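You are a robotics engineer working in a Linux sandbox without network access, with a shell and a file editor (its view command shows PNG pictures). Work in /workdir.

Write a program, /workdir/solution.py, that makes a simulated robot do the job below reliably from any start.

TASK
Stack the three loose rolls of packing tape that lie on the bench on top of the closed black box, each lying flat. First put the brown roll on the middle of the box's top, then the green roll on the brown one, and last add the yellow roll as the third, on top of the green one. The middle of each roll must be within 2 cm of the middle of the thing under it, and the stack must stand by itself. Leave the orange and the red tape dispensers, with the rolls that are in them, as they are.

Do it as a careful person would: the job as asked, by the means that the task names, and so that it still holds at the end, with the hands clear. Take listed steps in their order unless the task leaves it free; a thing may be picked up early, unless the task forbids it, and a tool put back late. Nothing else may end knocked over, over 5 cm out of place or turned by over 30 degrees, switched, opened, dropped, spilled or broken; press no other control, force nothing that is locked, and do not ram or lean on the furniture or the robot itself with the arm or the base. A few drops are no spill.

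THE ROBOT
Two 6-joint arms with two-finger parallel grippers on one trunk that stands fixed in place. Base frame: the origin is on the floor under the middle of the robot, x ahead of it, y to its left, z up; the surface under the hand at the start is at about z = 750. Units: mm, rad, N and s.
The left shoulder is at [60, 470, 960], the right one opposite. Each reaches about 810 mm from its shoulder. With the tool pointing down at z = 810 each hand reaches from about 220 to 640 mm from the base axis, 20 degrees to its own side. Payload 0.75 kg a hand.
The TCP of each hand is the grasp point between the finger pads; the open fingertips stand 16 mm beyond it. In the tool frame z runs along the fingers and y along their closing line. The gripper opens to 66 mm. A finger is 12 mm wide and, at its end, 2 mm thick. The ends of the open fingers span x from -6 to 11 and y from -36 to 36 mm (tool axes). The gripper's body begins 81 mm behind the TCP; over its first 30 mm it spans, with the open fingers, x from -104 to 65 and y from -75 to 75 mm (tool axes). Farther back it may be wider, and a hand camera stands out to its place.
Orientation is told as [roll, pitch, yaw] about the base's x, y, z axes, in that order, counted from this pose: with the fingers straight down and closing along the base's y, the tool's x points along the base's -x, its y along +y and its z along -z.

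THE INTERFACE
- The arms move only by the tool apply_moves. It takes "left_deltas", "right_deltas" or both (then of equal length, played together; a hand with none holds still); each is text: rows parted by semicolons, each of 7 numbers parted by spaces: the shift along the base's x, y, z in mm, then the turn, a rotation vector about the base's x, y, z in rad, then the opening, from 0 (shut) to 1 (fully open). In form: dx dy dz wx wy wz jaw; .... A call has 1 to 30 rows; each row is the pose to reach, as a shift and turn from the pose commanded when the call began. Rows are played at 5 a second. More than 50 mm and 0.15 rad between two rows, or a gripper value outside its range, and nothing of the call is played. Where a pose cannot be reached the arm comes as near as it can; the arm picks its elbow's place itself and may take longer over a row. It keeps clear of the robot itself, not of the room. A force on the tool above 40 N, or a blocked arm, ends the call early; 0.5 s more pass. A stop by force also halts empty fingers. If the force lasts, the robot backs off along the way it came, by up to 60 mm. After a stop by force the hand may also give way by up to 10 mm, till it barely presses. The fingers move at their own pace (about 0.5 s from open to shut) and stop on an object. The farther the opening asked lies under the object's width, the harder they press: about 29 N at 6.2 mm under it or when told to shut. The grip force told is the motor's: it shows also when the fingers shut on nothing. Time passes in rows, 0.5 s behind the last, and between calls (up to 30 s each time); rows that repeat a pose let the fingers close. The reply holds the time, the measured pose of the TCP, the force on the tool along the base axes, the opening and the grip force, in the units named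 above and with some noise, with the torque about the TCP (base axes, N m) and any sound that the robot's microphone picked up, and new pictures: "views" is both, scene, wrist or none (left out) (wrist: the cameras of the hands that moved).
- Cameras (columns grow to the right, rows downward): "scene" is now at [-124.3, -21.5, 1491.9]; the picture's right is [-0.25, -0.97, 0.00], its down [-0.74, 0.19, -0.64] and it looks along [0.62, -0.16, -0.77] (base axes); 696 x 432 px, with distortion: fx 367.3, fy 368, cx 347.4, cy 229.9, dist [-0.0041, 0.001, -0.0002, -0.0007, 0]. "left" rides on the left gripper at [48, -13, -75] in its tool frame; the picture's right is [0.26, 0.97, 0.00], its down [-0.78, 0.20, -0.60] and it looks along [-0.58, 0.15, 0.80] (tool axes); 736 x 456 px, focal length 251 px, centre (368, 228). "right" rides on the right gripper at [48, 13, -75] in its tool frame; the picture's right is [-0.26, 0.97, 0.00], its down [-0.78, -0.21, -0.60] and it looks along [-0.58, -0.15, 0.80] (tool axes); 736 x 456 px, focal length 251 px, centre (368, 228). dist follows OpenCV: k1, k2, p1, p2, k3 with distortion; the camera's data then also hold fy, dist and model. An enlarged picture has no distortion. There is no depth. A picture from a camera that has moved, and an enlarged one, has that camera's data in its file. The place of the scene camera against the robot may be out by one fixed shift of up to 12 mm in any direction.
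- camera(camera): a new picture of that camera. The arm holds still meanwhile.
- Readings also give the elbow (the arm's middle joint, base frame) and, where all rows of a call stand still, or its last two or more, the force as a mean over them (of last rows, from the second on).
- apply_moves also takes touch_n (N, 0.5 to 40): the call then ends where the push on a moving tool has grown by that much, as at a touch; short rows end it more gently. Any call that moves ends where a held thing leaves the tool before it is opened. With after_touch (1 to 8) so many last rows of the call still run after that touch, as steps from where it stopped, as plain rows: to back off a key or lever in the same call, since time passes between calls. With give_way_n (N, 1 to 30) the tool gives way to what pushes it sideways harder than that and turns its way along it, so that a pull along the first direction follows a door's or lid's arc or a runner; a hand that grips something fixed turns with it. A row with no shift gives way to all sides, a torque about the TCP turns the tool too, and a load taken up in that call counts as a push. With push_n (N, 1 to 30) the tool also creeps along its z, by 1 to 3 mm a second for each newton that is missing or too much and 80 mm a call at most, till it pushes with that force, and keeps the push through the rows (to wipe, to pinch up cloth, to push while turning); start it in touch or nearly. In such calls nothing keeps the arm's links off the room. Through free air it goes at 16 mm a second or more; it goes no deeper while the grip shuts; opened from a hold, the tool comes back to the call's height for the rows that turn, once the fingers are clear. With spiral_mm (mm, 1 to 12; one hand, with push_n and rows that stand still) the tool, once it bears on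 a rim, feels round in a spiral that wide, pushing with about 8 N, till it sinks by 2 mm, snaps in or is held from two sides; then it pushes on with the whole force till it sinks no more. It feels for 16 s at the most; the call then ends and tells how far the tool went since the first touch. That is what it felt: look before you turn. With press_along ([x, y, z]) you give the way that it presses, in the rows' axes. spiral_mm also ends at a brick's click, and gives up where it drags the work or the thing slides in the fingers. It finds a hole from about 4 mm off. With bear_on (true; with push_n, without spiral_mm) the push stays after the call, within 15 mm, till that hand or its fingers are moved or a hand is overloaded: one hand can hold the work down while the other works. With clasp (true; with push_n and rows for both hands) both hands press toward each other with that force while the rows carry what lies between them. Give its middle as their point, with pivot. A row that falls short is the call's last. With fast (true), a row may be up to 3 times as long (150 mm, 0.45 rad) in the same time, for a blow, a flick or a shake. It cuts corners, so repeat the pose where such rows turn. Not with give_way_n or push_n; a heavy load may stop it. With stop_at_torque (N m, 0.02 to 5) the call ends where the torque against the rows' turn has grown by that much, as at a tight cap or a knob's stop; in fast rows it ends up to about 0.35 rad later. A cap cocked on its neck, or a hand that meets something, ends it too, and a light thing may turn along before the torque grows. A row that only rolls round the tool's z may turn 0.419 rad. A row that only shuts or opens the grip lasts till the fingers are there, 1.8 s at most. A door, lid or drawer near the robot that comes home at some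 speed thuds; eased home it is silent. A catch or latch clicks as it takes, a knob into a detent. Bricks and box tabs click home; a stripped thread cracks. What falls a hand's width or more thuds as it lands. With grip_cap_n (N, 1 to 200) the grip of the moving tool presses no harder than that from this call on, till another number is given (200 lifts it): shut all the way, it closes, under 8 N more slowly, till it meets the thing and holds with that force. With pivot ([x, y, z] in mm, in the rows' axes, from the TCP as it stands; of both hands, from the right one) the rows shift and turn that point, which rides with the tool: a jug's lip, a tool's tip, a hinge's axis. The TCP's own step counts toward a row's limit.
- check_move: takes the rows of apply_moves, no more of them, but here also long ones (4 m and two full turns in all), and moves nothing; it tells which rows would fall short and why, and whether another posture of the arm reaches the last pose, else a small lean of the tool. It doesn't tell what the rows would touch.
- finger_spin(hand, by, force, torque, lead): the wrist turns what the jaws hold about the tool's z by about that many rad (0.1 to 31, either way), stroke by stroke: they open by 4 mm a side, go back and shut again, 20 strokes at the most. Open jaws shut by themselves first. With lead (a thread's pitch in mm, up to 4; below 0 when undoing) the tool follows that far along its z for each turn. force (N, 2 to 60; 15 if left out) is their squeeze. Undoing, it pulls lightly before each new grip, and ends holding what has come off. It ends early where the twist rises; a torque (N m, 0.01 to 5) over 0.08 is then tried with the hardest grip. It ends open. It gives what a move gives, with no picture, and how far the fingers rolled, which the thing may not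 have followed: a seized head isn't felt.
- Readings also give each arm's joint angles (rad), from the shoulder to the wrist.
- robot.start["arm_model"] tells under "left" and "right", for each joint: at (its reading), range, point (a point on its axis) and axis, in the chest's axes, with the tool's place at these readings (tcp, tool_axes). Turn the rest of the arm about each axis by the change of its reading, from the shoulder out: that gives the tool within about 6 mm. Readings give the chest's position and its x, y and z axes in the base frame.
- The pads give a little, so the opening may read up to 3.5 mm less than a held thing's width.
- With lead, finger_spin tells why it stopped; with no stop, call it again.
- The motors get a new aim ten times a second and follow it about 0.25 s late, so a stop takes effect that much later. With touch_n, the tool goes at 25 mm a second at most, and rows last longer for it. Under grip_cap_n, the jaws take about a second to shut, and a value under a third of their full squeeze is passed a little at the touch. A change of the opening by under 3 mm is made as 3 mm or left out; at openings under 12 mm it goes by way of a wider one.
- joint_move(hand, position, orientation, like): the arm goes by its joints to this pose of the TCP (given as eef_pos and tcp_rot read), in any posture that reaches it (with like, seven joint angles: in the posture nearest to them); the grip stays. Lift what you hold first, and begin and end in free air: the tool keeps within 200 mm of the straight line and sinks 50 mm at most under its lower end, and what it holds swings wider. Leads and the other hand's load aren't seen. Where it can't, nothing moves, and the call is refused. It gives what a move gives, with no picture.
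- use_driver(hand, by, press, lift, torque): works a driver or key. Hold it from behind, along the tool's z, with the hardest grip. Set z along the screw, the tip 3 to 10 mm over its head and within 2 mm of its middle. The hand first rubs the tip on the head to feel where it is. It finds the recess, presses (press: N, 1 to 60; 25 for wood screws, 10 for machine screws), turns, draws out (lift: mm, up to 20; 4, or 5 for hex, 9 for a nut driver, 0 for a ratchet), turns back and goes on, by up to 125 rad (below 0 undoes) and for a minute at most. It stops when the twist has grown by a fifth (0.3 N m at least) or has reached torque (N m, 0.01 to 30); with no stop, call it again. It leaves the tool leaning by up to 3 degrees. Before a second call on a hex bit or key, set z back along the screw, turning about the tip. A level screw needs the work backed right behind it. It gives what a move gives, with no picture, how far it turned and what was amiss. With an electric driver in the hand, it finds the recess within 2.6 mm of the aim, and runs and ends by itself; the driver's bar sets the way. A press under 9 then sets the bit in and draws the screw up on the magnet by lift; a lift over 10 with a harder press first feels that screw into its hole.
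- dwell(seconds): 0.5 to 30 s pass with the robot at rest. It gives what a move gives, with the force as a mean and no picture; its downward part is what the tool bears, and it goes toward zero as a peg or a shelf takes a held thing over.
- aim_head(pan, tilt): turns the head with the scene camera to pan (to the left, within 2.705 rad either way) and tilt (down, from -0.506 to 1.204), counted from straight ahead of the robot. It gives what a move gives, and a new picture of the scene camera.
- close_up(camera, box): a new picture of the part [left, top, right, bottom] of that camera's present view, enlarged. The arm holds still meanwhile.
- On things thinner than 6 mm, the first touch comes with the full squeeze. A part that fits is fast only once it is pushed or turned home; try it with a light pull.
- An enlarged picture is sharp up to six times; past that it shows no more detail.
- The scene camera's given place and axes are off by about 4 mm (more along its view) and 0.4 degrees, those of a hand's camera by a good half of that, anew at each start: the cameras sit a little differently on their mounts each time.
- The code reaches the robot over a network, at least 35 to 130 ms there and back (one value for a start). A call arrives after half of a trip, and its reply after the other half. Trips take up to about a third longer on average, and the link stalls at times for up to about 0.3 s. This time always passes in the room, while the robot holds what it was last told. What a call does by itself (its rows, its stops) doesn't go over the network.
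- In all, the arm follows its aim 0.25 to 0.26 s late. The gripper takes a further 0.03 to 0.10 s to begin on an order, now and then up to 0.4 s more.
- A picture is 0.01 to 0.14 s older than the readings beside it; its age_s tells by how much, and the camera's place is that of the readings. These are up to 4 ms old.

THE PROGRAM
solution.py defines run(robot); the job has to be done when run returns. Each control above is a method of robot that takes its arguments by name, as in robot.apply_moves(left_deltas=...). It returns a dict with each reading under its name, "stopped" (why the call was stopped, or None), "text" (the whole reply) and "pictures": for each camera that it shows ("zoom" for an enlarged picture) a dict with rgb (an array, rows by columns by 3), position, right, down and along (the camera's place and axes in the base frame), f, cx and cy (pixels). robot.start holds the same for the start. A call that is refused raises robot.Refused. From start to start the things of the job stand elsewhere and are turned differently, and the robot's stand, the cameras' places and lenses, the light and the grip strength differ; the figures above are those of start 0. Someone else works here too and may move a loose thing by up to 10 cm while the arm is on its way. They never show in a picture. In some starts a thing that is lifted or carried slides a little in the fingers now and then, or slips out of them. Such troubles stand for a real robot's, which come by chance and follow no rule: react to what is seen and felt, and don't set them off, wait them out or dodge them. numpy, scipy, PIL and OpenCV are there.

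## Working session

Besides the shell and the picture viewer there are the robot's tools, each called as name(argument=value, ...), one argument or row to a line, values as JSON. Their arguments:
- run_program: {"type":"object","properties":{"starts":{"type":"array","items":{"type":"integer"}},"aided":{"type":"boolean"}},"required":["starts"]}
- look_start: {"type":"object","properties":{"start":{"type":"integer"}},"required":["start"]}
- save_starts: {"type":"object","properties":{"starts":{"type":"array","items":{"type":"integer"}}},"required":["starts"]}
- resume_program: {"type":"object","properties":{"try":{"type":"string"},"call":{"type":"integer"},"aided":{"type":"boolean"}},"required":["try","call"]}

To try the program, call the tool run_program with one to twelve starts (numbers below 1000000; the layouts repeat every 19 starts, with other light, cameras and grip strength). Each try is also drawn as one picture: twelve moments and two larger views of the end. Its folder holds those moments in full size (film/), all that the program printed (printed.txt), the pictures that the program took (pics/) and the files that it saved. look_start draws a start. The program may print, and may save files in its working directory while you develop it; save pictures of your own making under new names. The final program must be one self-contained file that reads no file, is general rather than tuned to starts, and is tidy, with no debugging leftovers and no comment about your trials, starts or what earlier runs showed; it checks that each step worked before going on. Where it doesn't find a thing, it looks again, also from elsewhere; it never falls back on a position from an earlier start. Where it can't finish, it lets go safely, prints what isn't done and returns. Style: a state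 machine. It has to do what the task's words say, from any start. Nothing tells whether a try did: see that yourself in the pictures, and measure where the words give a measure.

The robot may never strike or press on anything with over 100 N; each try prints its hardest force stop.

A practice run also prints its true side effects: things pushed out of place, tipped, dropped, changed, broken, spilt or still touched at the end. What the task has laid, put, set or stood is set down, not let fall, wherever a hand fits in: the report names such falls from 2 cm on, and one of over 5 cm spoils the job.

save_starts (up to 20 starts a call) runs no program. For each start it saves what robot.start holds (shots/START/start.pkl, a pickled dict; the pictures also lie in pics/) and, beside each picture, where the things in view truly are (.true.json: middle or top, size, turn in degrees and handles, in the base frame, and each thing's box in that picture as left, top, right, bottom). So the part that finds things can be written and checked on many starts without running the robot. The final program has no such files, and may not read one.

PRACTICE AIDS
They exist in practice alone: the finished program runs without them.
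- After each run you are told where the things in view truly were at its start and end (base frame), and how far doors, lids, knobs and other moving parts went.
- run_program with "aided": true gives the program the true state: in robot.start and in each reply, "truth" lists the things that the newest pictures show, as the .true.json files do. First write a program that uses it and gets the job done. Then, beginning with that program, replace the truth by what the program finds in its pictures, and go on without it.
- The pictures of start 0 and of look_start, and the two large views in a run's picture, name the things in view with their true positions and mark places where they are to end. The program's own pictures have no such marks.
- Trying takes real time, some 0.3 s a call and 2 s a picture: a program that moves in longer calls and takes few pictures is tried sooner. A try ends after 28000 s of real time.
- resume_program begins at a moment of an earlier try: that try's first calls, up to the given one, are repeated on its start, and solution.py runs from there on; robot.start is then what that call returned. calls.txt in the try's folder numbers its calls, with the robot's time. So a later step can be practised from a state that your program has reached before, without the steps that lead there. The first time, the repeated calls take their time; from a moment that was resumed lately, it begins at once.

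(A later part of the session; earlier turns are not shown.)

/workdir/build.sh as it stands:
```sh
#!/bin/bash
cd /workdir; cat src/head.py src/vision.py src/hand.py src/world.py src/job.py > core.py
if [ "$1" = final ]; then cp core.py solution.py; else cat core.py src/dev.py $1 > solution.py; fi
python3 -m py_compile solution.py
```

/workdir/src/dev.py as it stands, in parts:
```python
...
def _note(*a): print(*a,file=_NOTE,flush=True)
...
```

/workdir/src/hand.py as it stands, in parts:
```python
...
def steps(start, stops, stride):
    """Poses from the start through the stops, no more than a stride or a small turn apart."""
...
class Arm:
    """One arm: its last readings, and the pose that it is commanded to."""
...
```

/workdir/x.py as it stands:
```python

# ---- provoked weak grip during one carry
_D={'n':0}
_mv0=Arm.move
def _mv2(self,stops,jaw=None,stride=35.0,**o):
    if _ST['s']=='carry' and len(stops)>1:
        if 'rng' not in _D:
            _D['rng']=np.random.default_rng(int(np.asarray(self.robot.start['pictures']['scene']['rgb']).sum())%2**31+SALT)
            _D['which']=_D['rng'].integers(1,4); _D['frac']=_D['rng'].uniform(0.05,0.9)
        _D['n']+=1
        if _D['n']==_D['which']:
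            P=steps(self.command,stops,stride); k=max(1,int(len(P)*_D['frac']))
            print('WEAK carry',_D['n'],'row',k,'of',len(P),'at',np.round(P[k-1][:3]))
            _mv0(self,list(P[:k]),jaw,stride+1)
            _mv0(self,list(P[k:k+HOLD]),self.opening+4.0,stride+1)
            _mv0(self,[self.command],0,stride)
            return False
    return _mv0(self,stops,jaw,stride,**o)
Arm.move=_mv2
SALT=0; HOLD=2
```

run_program(
  starts=[1,2,6,7],
  aided=true,
)

```text
start 1: the program ran to its end; ended at 123 s after 92 calls; force stops 0; side effects: none; picture: runs/011_start1/film.png
truly, at the start (base frame, mm): tape roll middle [340.0, 140.0, 774.0], turned -90.0 degrees; tape box middle [315.0, -56.0, 800.0], turned 158.0 degrees; tape roll middle [330.0, -230.0, 774.0], turned -90.0 degrees; tape roll middle [530.0, -200.0, 774.0], turned -90.0 degrees; tape dispenser middle [376.0, -377.0, 783.0], turned 89.0 degrees; tape dispenser middle [631.0, -374.0, 783.0], turned -63.0 degrees; green tape roll middle [410.0, -401.0, 784.0], turned to -0.0 degrees (shut 0.0, open 360.0); used tape strip middle [643.0, 96.0, 768.0], its own corners [[663.0, -29.0, 750.0], [658.0, 222.0, 791.0], [620.0, 221.0, 777.0], [625.0, -30.0, 750.0]], 100% lying open; anti-slip strip pack middle [242.0, -415.0, 757.0], turned -89.0 degrees; yellow tape roll middle [592.0, -367.0, 784.0], turned to -0.0 degrees (shut 0.0, open 360.0)
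truly, at the end (base frame, mm): tape roll middle [317.0, -57.0, 874.0], turned 49.0 degrees; tape box middle [315.0, -56.0, 800.0], turned 158.0 degrees; tape roll middle [318.0, -56.0, 922.0], turned -82.0 degrees; tape roll middle [319.0, -58.0, 970.0], turned -66.0 degrees; tape dispenser middle [376.0, -377.0, 783.0], turned 89.0 degrees; tape dispenser middle [631.0, -374.0, 783.0], turned -63.0 degrees; green tape roll middle [410.0, -401.0, 784.0], turned to -0.0 degrees (shut 0.0, open 360.0); anti-slip strip pack middle [242.0, -415.0, 757.0], turned -89.0 degrees; shoe box middle [412.0, -607.0, 790.0], turned -90.0 degrees; stretch film roll middle [475.0, -619.0, 776.0], turned -120.0 degrees; yellow tape roll middle [592.0, -367.0, 784.0], turned to -0.0 degrees (shut 0.0, open 360.0)
truly, parts that move: green tape roll turns from 0 (shut) to 360 (open) degrees: -0 at the start, -0 to -0 on the way, -0 at the end; yellow tape roll turns from 0 (shut) to 360 (open) degrees: -0 at the start, -0 to -0 on the way, -0 at the end; tare key slides from 0 (shut) to 3 (open) mm: -0 at the start, -0 to -0 on the way, -0 at the end; scale power key slides from 0 (shut) to 3 (open) mm: -0 at the start, -0 to -0 on the way, -0 at the end; printer power key slides from 0 (shut) to 3 (open) mm: -0 at the start, -0 to -0 on the way, -0 at the end
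taking the brown roll with the left hand
WEAK carry 1 row 9 of 14 at [360.  44. 938.]
the brown roll slipped out of the fingers
taking the brown roll with the left hand
taking the green roll with the right hand
taking the yellow roll with the right hand
done; off the middle by brown 2 mm, green 1 mm, yellow 2 mm

start 2: the program ran to its end; ended at 129 s after 94 calls; force stops 0; side effects: none; picture: runs/011_start2/film.png
truly, at the start (base frame, mm): tape roll middle [340.0, 190.0, 774.0], turned -90.0 degrees; tape box middle [319.0, -17.0, 800.0], turned -72.0 degrees; tape roll middle [330.0, -180.0, 774.0], turned -90.0 degrees; tape roll middle [530.0, -150.0, 774.0], turned -90.0 degrees; tape dispenser middle [374.0, -348.0, 783.0], turned -100.0 degrees; tape dispenser middle [651.0, -331.0, 783.0], turned 9.0 degrees; green tape roll middle [344.0, -319.0, 784.0], turned to -0.0 degrees (shut 0.0, open 360.0); used tape strip middle [643.0, 146.0, 768.0], its own corners [[663.0, 21.0, 750.0], [658.0, 272.0, 791.0], [620.0, 271.0, 777.0], [625.0, 20.0, 750.0]], 100% lying open; anti-slip strip pack middle [242.0, -365.0, 757.0], turned -89.0 degrees
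truly, at the end (base frame, mm): tape roll middle [317.0, -17.0, 874.0], turned -35.0 degrees; tape box middle [319.0, -17.0, 800.0], turned -72.0 degrees; tape roll middle [319.0, -16.0, 922.0], turned -79.0 degrees; tape roll middle [321.0, -16.0, 970.0], turned -57.0 degrees; tape dispenser middle [374.0, -348.0, 783.0], turned -100.0 degrees; tape dispenser middle [651.0, -331.0, 783.0], turned 9.0 degrees; green tape roll middle [344.0, -319.0, 784.0], turned to -0.0 degrees (shut 0.0, open 360.0); shoe box middle [412.0, -557.0, 790.0], turned -90.0 degrees; anti-slip strip pack middle [242.0, -365.0, 757.0], turned -89.0 degrees; stretch film roll middle [475.0, -569.0, 776.0], turned -120.0 degrees; yellow tape roll middle [633.0, -367.0, 784.0], turned to -0.0 degrees (shut 0.0, open 360.0)
truly, parts that move: green tape roll turns from 0 (shut) to 360 (open) degrees: -0 at the start, -0 to -0 on the way, -0 at the end; yellow tape roll turns from 0 (shut) to 360 (open) degrees: -0 at the start, -0 to -0 on the way, -0 at the end; tare key slides from 0 (shut) to 3 (open) mm: -0 at the start, -0 to -0 on the way, -0 at the end; scale power key slides from 0 (shut) to 3 (open) mm: -0 at the start, -0 to -0 on the way, -0 at the end; printer power key slides from 0 (shut) to 3 (open) mm: -0 at the start, -0 to -0 on the way, -0 at the end
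taking the brown roll with the left hand
taking the green roll with the right hand
taking the yellow roll with the right hand
WEAK carry 3 row 9 of 20 at [ 524. -177. 1017.]
the yellow roll slipped out of the fingers
taking the yellow roll with the right hand
done; off the middle by brown 3 mm, green 2 mm, yellow 2 mm

start 6: the program ran to its end; ended at 131 s after 99 calls; force stops 0; side effects: none; picture: runs/011_start6/film.png
truly, at the start (base frame, mm): tape roll middle [340.0, 190.0, 774.0], turned -90.0 degrees; tape box middle [318.0, -19.0, 800.0], turned -93.0 degrees; tape roll middle [330.0, -180.0, 774.0], turned -90.0 degrees; tape roll middle [530.0, -150.0, 774.0], turned -90.0 degrees; tape dispenser middle [368.0, -339.0, 783.0], turned 4.0 degrees; tape dispenser middle [671.0, -430.0, 783.0], turned -68.0 degrees; green tape roll middle [347.0, -375.0, 784.0], turned to -0.0 degrees (shut 0.0, open 360.0); anti-slip strip pack middle [242.0, -365.0, 757.0], turned -88.0 degrees; used tape strip middle [642.0, 146.0, 768.0], its own corners [[663.0, 21.0, 750.0], [658.0, 272.0, 791.0], [620.0, 271.0, 777.0], [625.0, 20.0, 750.0]], 100% lying open
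truly, at the end (base frame, mm): tape roll middle [318.0, -19.0, 874.0], turned -94.0 degrees; tape box middle [318.0, -19.0, 800.0], turned -93.0 degrees; tape roll middle [324.0, -19.0, 922.0], turned -117.0 degrees; tape roll middle [323.0, -19.0, 970.0], turned -71.0 degrees; tape dispenser middle [368.0, -339.0, 783.0], turned 4.0 degrees; tape dispenser middle [671.0, -430.0, 783.0], turned -68.0 degrees; green tape roll middle [347.0, -375.0, 784.0], turned to -0.0 degrees (shut 0.0, open 360.0); shoe box middle [412.0, -557.0, 790.0], turned -90.0 degrees; anti-slip strip pack middle [242.0, -365.0, 757.0], turned -88.0 degrees; stretch film roll middle [475.0, -569.0, 776.0], turned -120.0 degrees; yellow tape roll middle [632.0, -420.0, 784.0], turned to -0.0 degrees (shut 0.0, open 360.0)
truly, parts that move: green tape roll turns from 0 (shut) to 360 (open) degrees: -0 at the start, -0 to -0 on the way, -0 at the end; yellow tape roll turns from 0 (shut) to 360 (open) degrees: -0 at the start, -0 to -0 on the way, -0 at the end; tare key slides from 0 (shut) to 3 (open) mm: -0 at the start, -0 to -0 on the way, -0 at the end; scale power key slides from 0 (shut) to 3 (open) mm: -0 at the start, -0 to -0 on the way, -0 at the end; printer power key slides from 0 (shut) to 3 (open) mm: -0 at the start, -0 to -0 on the way, -0 at the end
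taking the brown roll with the left hand
taking the green roll with the right hand
WEAK carry 2 row 7 of 15 at [ 337. -197.  967.]
the green roll slipped out of the fingers
taking the green roll with the right hand
taking the yellow roll with the right hand
done; off the middle by brown 3 mm, green 6 mm, yellow 2 mm

start 7: the program ran to its end; ended at 123 s after 93 calls; force stops 0; side effects: none; picture: runs/011_start7/film.png
truly, at the start (base frame, mm): tape roll middle [340.0, 190.0, 774.0], turned -90.0 degrees; tape box middle [320.0, -24.0, 800.0], turned -19.0 degrees; tape roll middle [330.0, -180.0, 774.0], turned -90.0 degrees; tape roll middle [530.0, -150.0, 774.0], turned -90.0 degrees; tape dispenser middle [365.0, -369.0, 783.0], turned -90.0 degrees; tape dispenser middle [703.0, -424.0, 783.0], turned -171.0 degrees; used tape strip middle [642.0, 146.0, 768.0], its own corners [[663.0, 21.0, 750.0], [658.0, 272.0, 791.0], [620.0, 271.0, 777.0], [625.0, 20.0, 750.0]], 100% lying open; green tape roll middle [330.0, -346.0, 784.0], turned to -0.0 degrees (shut 0.0, open 360.0); anti-slip strip pack middle [242.0, -365.0, 757.0], turned -88.0 degrees
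truly, at the end (base frame, mm): tape roll middle [321.0, -24.0, 874.0], turned -83.0 degrees; tape box middle [320.0, -24.0, 800.0], turned -19.0 degrees; tape roll middle [322.0, -23.0, 922.0], turned -106.0 degrees; tape roll middle [323.0, -23.0, 970.0], turned -76.0 degrees; tape dispenser middle [365.0, -369.0, 783.0], turned -90.0 degrees; tape dispenser middle [703.0, -424.0, 783.0], turned -171.0 degrees; green tape roll middle [330.0, -346.0, 784.0], turned to -0.0 degrees (shut 0.0, open 360.0); shoe box middle [412.0, -557.0, 790.0], turned -90.0 degrees; anti-slip strip pack middle [242.0, -365.0, 757.0], turned -88.0 degrees; stretch film roll middle [475.0, -569.0, 776.0], turned -120.0 degrees
truly, parts that move: green tape roll turns from 0 (shut) to 360 (open) degrees: -0 at the start, -0 to -0 on the way, -0 at the end; yellow tape roll turns from 0 (shut) to 360 (open) degrees: -0 at the start, -0 to -0 on the way, -0 at the end; tare key slides from 0 (shut) to 3 (open) mm: -0 at the start, -0 to -0 on the way, -0 at the end; scale power key slides from 0 (shut) to 3 (open) mm: -0 at the start, -0 to -0 on the way, -0 at the end; printer power key slides from 0 (shut) to 3 (open) mm: -0 at the start, -0 to -0 on the way, -0 at the end
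taking the brown roll with the left hand
taking the green roll with the right hand
WEAK carry 2 row 1 of 14 at [ 351. -212.  836.]
the green roll slipped out of the fingers
taking the green roll with the right hand
taking the yellow roll with the right hand
done; off the middle by brown 1 mm, green 1 mm, yellow 2 mm
```

```bash
cd /workdir && cat > drop.py <<'E'

# ---- provoked drops
_D={'n':0}
_mv0=Arm.move
def _mv2(self,stops,jaw=None,stride=35.0,**o):
    if _ST['s']=='carry' and len(stops)>1:
        if 'rng' not in _D:
            _D['rng']=np.random.default_rng(int(np.asarray(self.robot.start['pictures']['scene']['rgb']).sum())%2**31+SALT)
        g=_D['rng']
        if _D['n']<MOSTD and g.random()<PD:
            _D['n']+=1
            P=steps(self.command,stops,stride); k=max(1,int(len(P)*g.uniform(0.25,0.85)))
            _note('WEAK at',np.round(P[k-1][:3]))
            _mv0(self,list(P[:k]),jaw,stride+1)
            _mv0(self,list(P[k:k+2]),self.opening+g.uniform(3.5,7),stride+1)
            _mv0(self,[self.command],0,stride)
            return False
    return _mv0(self,stops,jaw,stride,**o)
Arm.move=_mv2
_print=print
def print(*a,**k):
    if 'file' in k: return _print(*a,**k)
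    _note('>>',*a)
    if not a[0].startswith('taking'): _print(*a)
E
(cat drop.py; echo "SALT=1; MOSTD=5; PD=0.6") > x.py; ./build.sh x.py
cat > ev.sh <<'E'
#!/bin/bash
for d in "$@"; do echo "== $d"; awk '/^SURVEY|^SEARCH/{s=1} /^CHOOSE/{s=0} /^>>|^WEAK|^SEARCH|^SET_ASIDE|cpu/{print} /^APPROACH/{print "    cost",$4} s&&/see (brown|green|yellow) /&&!/LOW|NOTRIGHT/&&!/tilt (0|180)$/{print} /heard|stopped/{print}' $d/notes.txt | sed 's/  */ /g' | cut -c1-150; done
E
chmod +x ev.sh
```

```text
(no output)
```

run_program(
  starts=[8,9,10,11,12,13],
  aided=true,
)

```text
start 8: the program ran to its end; ended at 231 s after 161 calls; force stops 0; side effects: tape spare was dropped, not set down; picture: runs/012_start8/film.png
truly, at the start (base frame, mm): tape roll middle [340.0, 90.0, 774.0], turned -90.0 degrees; tape box middle [345.0, -119.0, 800.0], turned -128.0 degrees; tape roll middle [330.0, -280.0, 774.0], turned -90.0 degrees; tape roll middle [530.0, -250.0, 774.0], turned -90.0 degrees; tape dispenser middle [365.0, -469.0, 783.0], turned -90.0 degrees; tape dispenser middle [673.0, -513.0, 783.0], turned 16.0 degrees; green tape roll middle [330.0, -446.0, 784.0], turned to -0.0 degrees (shut 0.0, open 360.0); used tape strip middle [642.0, 46.0, 768.0], its own corners [[663.0, -79.0, 750.0], [658.0, 172.0, 791.0], [620.0, 171.0, 777.0], [625.0, -80.0, 750.0]], 100% lying open; anti-slip strip pack middle [242.0, -465.0, 757.0], turned -88.0 degrees
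truly, at the end (base frame, mm): tape roll middle [345.0, -118.0, 874.0], turned -82.0 degrees; tape box middle [345.0, -119.0, 800.0], turned -128.0 degrees; tape roll middle [345.0, -113.0, 922.0], turned -60.0 degrees; tape roll middle [765.0, -354.0, 801.0], turned 178.0 degrees; tape dispenser middle [365.0, -469.0, 783.0], turned -90.0 degrees; tape dispenser middle [673.0, -513.0, 783.0], turned 16.0 degrees; green tape roll middle [330.0, -446.0, 784.0], turned to -0.0 degrees (shut 0.0, open 360.0); anti-slip strip pack middle [242.0, -465.0, 757.0], turned -88.0 degrees; shoe box middle [412.0, -657.0, 790.0], turned -90.0 degrees; stretch film roll middle [475.0, -669.0, 776.0], turned -120.0 degrees
truly, parts that move: green tape roll turns from 0 (shut) to 360 (open) degrees: -0 at the start, -0 to -0 on the way, -0 at the end; yellow tape roll turns from 0 (shut) to 360 (open) degrees: -0 at the start, -0 to -0 on the way, -0 at the end; scale power key slides from 0 (shut) to 3 (open) mm: -0 at the start, -0 to -0 on the way, -0 at the end; tare key slides from 0 (shut) to 3 (open) mm: -0 at the start, -0 to -0 on the way, -0 at the end; print key slides from 0 (shut) to 3 (open) mm: -0 at the start, -0 to -0 on the way, -0 at the end; printer lid turns from 0 (shut) to 95 (open) degrees: -0 at the start, -0 to -0 on the way, -0 at the end; printer power key slides from 0 (shut) to 3 (open) mm: -0 at the start, -0 to -0 on the way, -0 at the end
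the yellow roll slipped out of the fingers
the yellow roll slipped out of the fingers
the yellow roll slipped out of the fingers
the fingers did not get hold of the yellow roll
the hand was stopped while carrying the yellow roll
the yellow roll slipped out of the fingers
no safe grip on the yellow roll is within reach
no safe grip on the yellow roll is within reach
no safe grip on the yellow roll is within reach
not done: no safe grip on the yellow roll is within reach; still to be stacked: yellow

start 9: the program ran to its end; ended at 124 s after 93 calls; force stops 0; side effects: tape spare was dropped, not set down; tape roll was let fall 6 cm into its place; picture: runs/012_start9/film.png
truly, at the start (base frame, mm): tape roll middle [340.0, 90.0, 774.0], turned -90.0 degrees; tape box middle [342.0, -119.0, 800.0], turned -54.0 degrees; tape roll middle [330.0, -280.0, 774.0], turned -90.0 degrees; tape roll middle [530.0, -250.0, 774.0], turned -90.0 degrees; tape dispenser middle [372.0, -476.0, 783.0], turned -80.0 degrees; tape dispenser middle [668.0, -420.0, 783.0], turned 54.0 degrees; green tape roll middle [334.0, -459.0, 784.0], turned to -0.0 degrees (shut 0.0, open 360.0); anti-slip strip pack middle [242.0, -465.0, 757.0], turned -89.0 degrees; yellow tape roll middle [680.0, -458.0, 784.0], turned to -0.0 degrees (shut 0.0, open 360.0); shoe box middle [412.0, -657.0, 790.0], turned -90.0 degrees; stretch film roll middle [475.0, -669.0, 776.0], turned -120.0 degrees
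truly, at the end (base frame, mm): tape roll middle [343.0, -117.0, 874.0], turned -117.0 degrees; tape box middle [342.0, -119.0, 800.0], turned -54.0 degrees; tape roll middle [344.0, -118.0, 922.0], turned -78.0 degrees; tape roll middle [344.0, -119.0, 970.0], turned -68.0 degrees; tape dispenser middle [372.0, -476.0, 783.0], turned -80.0 degrees; tape dispenser middle [668.0, -420.0, 783.0], turned 54.0 degrees; green tape roll middle [334.0, -459.0, 784.0], turned to -0.0 degrees (shut 0.0, open 360.0); anti-slip strip pack middle [242.0, -465.0, 757.0], turned -89.0 degrees; shoe box middle [412.0, -657.0, 790.0], turned -90.0 degrees; stretch film roll middle [475.0, -669.0, 776.0], turned -120.0 degrees
truly, parts that move: green tape roll turns from 0 (shut) to 360 (open) degrees: -0 at the start, -0 to -0 on the way, -0 at the end; yellow tape roll turns from 0 (shut) to 360 (open) degrees: -0 at the start, -0 to -0 on the way, -0 at the end; tare key slides from 0 (shut) to 3 (open) mm: -0 at the start, -0 to -0 on the way, -0 at the end; scale power key slides from 0 (shut) to 3 (open) mm: -0 at the start, -0 to -0 on the way, -0 at the end; printer power key slides from 0 (shut) to 3 (open) mm: -0 at the start, -0 to -0 on the way, -0 at the end
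the brown roll slipped out of the fingers
done; off the middle by brown 2 mm, green 2 mm, yellow 2 mm

start 10: the program ran to its end; ended at 247 s after 168 calls; force stops 0; side effects: tape green was dropped, not set down; tape spare was dropped, not set down; tape roll was let fall 6 cm into its place; picture: runs/012_start10/film.png
truly, at the start (base frame, mm): tape roll middle [390.0, 140.0, 774.0], turned -90.0 degrees; tape box middle [369.0, -79.0, 800.0], turned -175.0 degrees; tape roll middle [380.0, -230.0, 774.0], turned -90.0 degrees; tape roll middle [580.0, -200.0, 774.0], turned -90.0 degrees; tape dispenser middle [403.0, -417.0, 783.0], turned 3.0 degrees; tape dispenser middle [724.0, -585.0, 783.0], turned -142.0 degrees; green tape roll middle [381.0, -452.0, 784.0], turned to -0.0 degrees (shut 0.0, open 360.0); anti-slip strip pack middle [292.0, -415.0, 757.0], turned -89.0 degrees; used tape strip middle [693.0, 96.0, 768.0], its own corners [[713.0, -29.0, 750.0], [708.0, 222.0, 791.0], [670.0, 221.0, 777.0], [675.0, -30.0, 750.0]], 100% lying open
truly, at the end (base frame, mm): tape roll middle [370.0, -76.0, 874.0], turned -37.0 degrees; tape box middle [370.0, -79.0, 800.0], turned -175.0 degrees; tape roll middle [373.0, -76.0, 922.0], turned 23.0 degrees; tape roll middle [373.0, -75.0, 970.0], turned -57.0 degrees; tape dispenser middle [413.0, -437.0, 783.0], turned 2.0 degrees; tape dispenser middle [724.0, -585.0, 783.0], turned -142.0 degrees; green tape roll middle [390.0, -472.0, 784.0], turned to 3.3 degrees (shut 0.0, open 360.0); anti-slip strip pack middle [276.0, -415.0, 757.0], turned -82.0 degrees; shoe box middle [462.0, -607.0, 790.0], turned -90.0 degrees; stretch film roll middle [525.0, -619.0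, 776.0], turned -120.0 degrees
truly, parts that move: green tape roll turns from 0 (shut) to 360 (open) degrees: -0 at the start, -0 to 3.3 on the way, 3.3 at the end; yellow tape roll turns from 0 (shut) to 360 (open) degrees: -0 at the start, -0 to -0 on the way, -0 at the end; scale power key slides from 0 (shut) to 3 (open) mm: -0 at the start, -0 to -0 on the way, -0 at the end; tare key slides from 0 (shut) to 3 (open) mm: -0 at the start, -0 to -0 on the way, -0 at the end; printer power key slides from 0 (shut) to 3 (open) mm: -0 at the start, -0 to -0 on the way, -0 at the end
the brown roll slipped out of the fingers
the brown roll slipped out of the fingers
the brown roll slipped out of the fingers
the green roll slipped out of the fingers
the green roll slipped out of the fingers
done; off the middle by brown 2 mm, green 2 mm, yellow 1 mm

start 11: the program ran to its end; ended at 313 s after 205 calls; force stops 0; side effects: tape spare was dropped, not set down; tape green was dropped, not set down; picture: runs/012_start11/film.png
truly, at the start (base frame, mm): tape roll middle [340.0, 240.0, 774.0], turned -90.0 degrees; tape box middle [334.0, 28.0, 800.0], turned -70.0 degrees; tape roll middle [330.0, -130.0, 774.0], turned -90.0 degrees; tape roll middle [530.0, -100.0, 774.0], turned -90.0 degrees; tape dispenser middle [383.0, -303.0, 783.0], turned 2.0 degrees; tape dispenser middle [643.0, -295.0, 783.0], turned 35.0 degrees; green tape roll middle [361.0, -338.0, 784.0], turned to -0.0 degrees (shut 0.0, open 360.0); anti-slip strip pack middle [242.0, -315.0, 757.0], turned -88.0 degrees; used tape strip middle [642.0, 196.0, 768.0], its own corners [[663.0, 71.0, 750.0], [658.0, 322.0, 791.0], [620.0, 321.0, 777.0], [625.0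, 70.0, 750.0]], 100% lying open
truly, at the end (base frame, mm): tape roll middle [336.0, 26.0, 874.0], turned 133.0 degrees; tape box middle [335.0, 26.0, 800.0], turned -69.0 degrees; tape roll middle [337.0, 27.0, 922.0], turned 21.0 degrees; tape roll middle [340.0, 30.0, 970.0], turned -88.0 degrees; tape dispenser middle [399.0, -314.0, 783.0], turned -22.0 degrees; tape dispenser middle [643.0, -295.0, 783.0], turned 35.0 degrees; shoe box middle [412.0, -507.0, 790.0], turned -90.0 degrees; green tape roll middle [364.0, -337.0, 784.0], turned to 4.5 degrees (shut 0.0, open 360.0); stretch film roll middle [475.0, -519.0, 776.0], turned -120.0 degrees; anti-slip strip pack middle [242.0, -315.0, 757.0], turned -88.0 degrees; left long flap of the shipping carton middle [500.0, -833.0, 910.0], turned to 104.0 degrees (shut 0.0, open 170.0)
truly, parts that move: green tape roll turns from 0 (shut) to 360 (open) degrees: -0 at the start, -0 to 4.5 on the way, 4.5 at the end; left long flap of the shipping carton turns from 0 (shut) to 170 (open) degrees: 104 at the start, 104 to 104 on the way, 104 at the end; yellow tape roll turns from 0 (shut) to 360 (open) degrees: -0 at the start, -0 to -0 on the way, -0 at the end; tare key slides from 0 (shut) to 3 (open) mm: -0 at the start, -0 to -0 on the way, -0 at the end; scale power key slides from 0 (shut) to 3 (open) mm: -0 at the start, -0 to -0 on the way, -0 at the end; printer power key slides from 0 (shut) to 3 (open) mm: -0 at the start, -0 to -0 on the way, -0 at the end
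the brown roll slipped out of the fingers
the brown roll slipped out of the fingers
the green roll slipped out of the fingers
the green roll slipped out of the fingers
the green roll slipped out of the fingers
the green roll is not where it was
the green roll is not where it was
the green roll is not where it was
done; off the middle by brown 1 mm, green 1 mm, yellow 3 mm

start 12: the program ran to its end; ended at 243 s after 169 calls; force stops 0; side effects: tape spare was dropped, not set down; tape spare was dropped, not set down; tape green was dropped, not set down; picture: runs/012_start12/film.png
truly, at the start (base frame, mm): tape roll middle [340.0, 140.0, 774.0], turned -90.0 degrees; tape box middle [307.0, -54.0, 800.0], turned -2.0 degrees; tape roll middle [330.0, -230.0, 774.0], turned -90.0 degrees; tape roll middle [530.0, -200.0, 774.0], turned -90.0 degrees; tape dispenser middle [365.0, -419.0, 783.0], turned -90.0 degrees; tape dispenser middle [615.0, -391.0, 783.0], turned -60.0 degrees; green tape roll middle [330.0, -396.0, 784.0], turned to -0.0 degrees (shut 0.0, open 360.0); used tape strip middle [643.0, 96.0, 768.0], its own corners [[663.0, -29.0, 750.0], [658.0, 222.0, 791.0], [620.0, 221.0, 777.0], [625.0, -30.0, 750.0]], 100% lying open; anti-slip strip pack middle [242.0, -415.0, 757.0], turned -89.0 degrees
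truly, at the end (base frame, mm): tape roll middle [305.0, -54.0, 874.0], turned -95.0 degrees; tape box middle [307.0, -54.0, 800.0], turned -2.0 degrees; tape roll middle [308.0, -55.0, 922.0], turned -74.0 degrees; tape roll middle [309.0, -55.0, 970.0], turned -84.0 degrees; tape dispenser middle [365.0, -419.0, 783.0], turned -90.0 degrees; tape dispenser middle [615.0, -391.0, 783.0], turned -60.0 degrees; green tape roll middle [330.0, -396.0, 784.0], turned to -0.0 degrees (shut 0.0, open 360.0); anti-slip strip pack middle [242.0, -415.0, 757.0], turned -89.0 degrees; shoe box middle [412.0, -607.0, 790.0], turned -90.0 degrees; stretch film roll middle [475.0, -619.0, 776.0], turned -120.0 degrees; yellow tape roll middle [575.0, -386.0, 784.0], turned to -0.0 degrees (shut 0.0, open 360.0)
truly, parts that move: green tape roll turns from 0 (shut) to 360 (open) degrees: -0 at the start, -0 to -0 on the way, -0 at the end; yellow tape roll turns from 0 (shut) to 360 (open) degrees: -0 at the start, -0 to -0 on the way, -0 at the end; tare key slides from 0 (shut) to 3 (open) mm: -0 at the start, -0 to -0 on the way, -0 at the end; scale power key slides from 0 (shut) to 3 (open) mm: -0 at the start, -0 to -0 on the way, -0 at the end
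the brown roll slipped out of the fingers
the brown roll slipped out of the fingers
the green roll slipped out of the fingers
the yellow roll slipped out of the fingers
the yellow roll slipped out of the fingers
done; off the middle by brown 0 mm, green 2 mm, yellow 1 mm

start 13: the program ran to its end; ended at 163 s after 118 calls; force stops 0; side effects: none; picture: runs/012_start13/film.png
truly, at the start (base frame, mm): tape roll middle [340.0, 140.0, 774.0], turned -90.0 degrees; tape box middle [338.0, -56.0, 800.0], turned -110.0 degrees; tape roll middle [330.0, -230.0, 774.0], turned -90.0 degrees; tape roll middle [530.0, -200.0, 774.0], turned -90.0 degrees; tape dispenser middle [365.0, -419.0, 783.0], turned -90.0 degrees; tape dispenser middle [674.0, -590.0, 783.0], turned -75.0 degrees; green tape roll middle [330.0, -396.0, 784.0], turned to -0.0 degrees (shut 0.0, open 360.0); used tape strip middle [642.0, 96.0, 768.0], its own corners [[663.0, -29.0, 750.0], [658.0, 222.0, 791.0], [620.0, 221.0, 777.0], [625.0, -30.0, 750.0]], 100% lying open; anti-slip strip pack middle [242.0, -415.0, 757.0], turned -88.0 degrees; shoe box middle [412.0, -607.0, 790.0], turned -90.0 degrees
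truly, at the end (base frame, mm): tape roll middle [337.0, -57.0, 874.0], turned -45.0 degrees; tape box middle [338.0, -56.0, 800.0], turned -110.0 degrees; tape roll middle [339.0, -58.0, 922.0], turned -100.0 degrees; tape roll middle [338.0, -57.0, 970.0], turned -179.0 degrees; tape dispenser middle [365.0, -419.0, 783.0], turned -90.0 degrees; tape dispenser middle [674.0, -590.0, 783.0], turned -75.0 degrees; green tape roll middle [330.0, -396.0, 784.0], turned to -0.0 degrees (shut 0.0, open 360.0); anti-slip strip pack middle [242.0, -415.0, 757.0], turned -88.0 degrees; shoe box middle [412.0, -607.0, 790.0], turned -90.0 degrees; stretch film roll middle [475.0, -619.0, 776.0], turned -120.0 degrees; yellow tape roll middle [637.0, -576.0, 784.0], turned to -0.0 degrees (shut 0.0, open 360.0)
truly, parts that move: green tape roll turns from 0 (shut) to 360 (open) degrees: -0 at the start, -0 to -0 on the way, -0 at the end; yellow tape roll turns from 0 (shut) to 360 (open) degrees: -0 at the start, -0 to -0 on the way, -0 at the end; tare key slides from 0 (shut) to 3 (open) mm: -0 at the start, -0 to -0 on the way, -0 at the end; scale power key slides from 0 (shut) to 3 (open) mm: -0 at the start, -0 to -0 on the way, -0 at the end; printer power key slides from 0 (shut) to 3 (open) mm: -0 at the start, -0 to -0 on the way, -0 at the end
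the brown roll slipped out of the fingers
the yellow roll slipped out of the fingers
done; off the middle by brown 3 mm, green 2 mm, yellow 2 mm
```

```bash
cd /workdir && ./ev.sh runs/012_start8 runs/012_start9 runs/012_start10 runs/012_start11 | grep -v "taking"
```

```text
== runs/012_start8
 cost 4.0
 cost 2.3
 cost 2.5
WEAK at [ 493. -261. 1028.]
 63 move r t82.9 [ 458. -226. 1022.] F [24. 14. 8.] o 16.8 heard: thud
>> the yellow roll slipped out of the fingers
 71 see yellow scn [ 496.5 -207.8 791.5] [-0.95 -0.32] d2 s0.64 err [ 5.5 1.2 -9.5] true [ 491. -209. 801.] tilt 90
 cost 19.6
WEAK at [ 449. -226. 1060.]
 83 move r t113.6 [ 428. -216. 1058.] F [-15. -9. -9.] o 17.8 heard: thud
>> the yellow roll slipped out of the fingers
 92 see yellow scn [ 662.3 -266.2 796.9] [-1. -0.] d3 s0.68 err [-1.7 4.8 -4.1] true [ 664. -271. 801.] tilt 90
 cost 6.0
WEAK at [ 648. -314. 1012.]
 104 move r t143.0 [ 629. -304. 1009.] F [ -3. -3. -10.] o 18.2 heard: thud
>> the yellow roll slipped out of the fingers
 112 see yellow scn [ 617.4 -374.1 798.3] [-0.28 0.96] d3 s0.65 err [-1.6 5.9 -2.7] true [ 619. -380. 801.] tilt 90
 cost 5.7
>> the fingers did not get hold of the yellow roll
 125 see yellow scn [ 617.7 -377.8 797.4] [-0.4 0.92] d1 s0.66 err [-0.3 5.2 -3.6] true [ 618. -383. 801.] tilt 90
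 cost 5.8
WEAK at [ 642. -361. 1052.]
>> the hand was stopped while carrying the yellow roll
>> the hand was stopped while carrying the yellow roll
WEAK at [ 363. -201. 1070.]
 144 move r t209.3 [ 373. -154. 1060.] F [ -8. -10. -6.] o 20.3 heard: thud
>> the yellow roll slipped out of the fingers
 152 see yellow scn [ 762.8 -347.8 796.9] [0.04 1. ] d10 s0.62 err [-2.2 6.2 -4.1] true [ 765. -354. 801.] tilt 90
>> no safe grip on the yellow roll is within reach
 155 see yellow scn [ 763.1 -347.9 796.6] [0.04 1. ] d10 s0.62 err [-1.9 6.1 -4.4] true [ 765. -354. 801.] tilt 90
>> no safe grip on the yellow roll is within reach
 158 see yellow scn [ 762.9 -347.8 796.8] [0.04 1. ] d10 s0.62 err [-2.1 6.2 -4.2] true [ 765. -354. 801.] tilt 90
>> no safe grip on the yellow roll is within reach
 161 see yellow scn [ 763.2 -347.9 796.5] [0.04 1. ] d11 s0.62 err [-1.8 6.1 -4.5] true [ 765. -354. 801.] tilt 90
>> not done: no safe grip on the yellow roll is within reach; still to be stacked: yellow
== runs/012_start9
 cost 3.5
WEAK at [371. -94. 966.]
>> the brown roll slipped out of the fingers
 cost 5.2
 cost 2.2
 cost 2.5
>> done; off the middle by brown 2 mm, green 2 mm, yellow 2 mm
== runs/012_start10
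 cost 4.3
WEAK at [406. -25. 947.]
>> the brown roll slipped out of the fingers
 cost 5.3
WEAK at [394. -86. 956.]
>> the brown roll slipped out of the fingers
 cost 5.2
WEAK at [ 372. -100. 952.]
>> the brown roll slipped out of the fingers
 cost 5.1
 cost 2.6
WEAK at [ 391. -167. 987.]
>> the green roll slipped out of the fingers
 107 see green scn [ 364.5 -340.5 813.8] [-0.56 0.38] d3 s0.69 err [-5.5 2.5 8.8] true [ 370. -343. 805.] tilt 132
 cost 3.8
WEAK at [ 361. -176. 997.]
 118 move r t170.7 [ 355. -139. 998.] F [-15. -12. -6.] o 23.2 heard: thud
>> the green roll slipped out of the fingers
 cost 3.2
 cost 2.7
>> done; off the middle by brown 2 mm, green 2 mm, yellow 1 mm
== runs/012_start11
 cost 2.6
WEAK at [353. 290. 904.]
 18 move l t24.1 [351. 266. 930.] F [-10. 8. -2.] o 17.0 heard: thud
>> the brown roll slipped out of the fingers
 cost 2.6
WEAK at [353. 127. 943.]
>> the brown roll slipped out of the fingers
 cost 2.6
 cost 3.3
WEAK at [ 370. -143. 977.]
 81 move r t114.9 [ 367. -116. 984.] F [ -9. -10. -5.] o 20.2 heard: thud
>> the green roll slipped out of the fingers
 cost 3.7
WEAK at [ 397. -69. 1007.]
 105 move r t152.9 [381. -37. 993.] F [13. 18. 4.] o 20.0 heard: thud
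>> the green roll slipped out of the fingers
 113 see green scn [265.7 -95.5 807.8] [ 0.44 -0.9 ] d2 s0.61 err [ 6.7 12.5 4.8] true [ 259. -108. 803.] tilt 90
 cost 5.9
WEAK at [ 299. -9. 1052.]
 125 move r t188.3 [ 297. -2. 1053.] F [-6. -8. -2.] o 24.0 heard: thud
>> the green roll slipped out of the fingers
 133 see green scn [251.4 103.8 855.2] [-0.27 0.96] d11 s0.58 err [13.4 12.8 52.2] true [238. 91. 803.] tilt 90
 cost 13.9
>> the green roll is not where it was
 140 see green scn [253.5 104.8 860.8] [ 0.28 -0.96] d7 s0.58 err [15.5 13.8 57.8] true [238. 91. 803.] tilt 90
 cost 13.4
>> the green roll is not where it was
 147 see green scn [256. 105.2 857. ] [ 0.28 -0.96] d9 s0.56 err [18. 14.2 54. ] true [238. 91. 803.] tilt 90
 cost 14.0
>> the green roll is not where it was
 154 see green scn [217.9 94.4 809. ] [-0.31 0.95] d4 s0.54 err [-20.1 3.4 6. ] true [238. 91. 803.] tilt 90
 cost 24.2
 cost 3.9
>> done; off the middle by brown 1 mm, green 1 mm, yellow 3 mm
```

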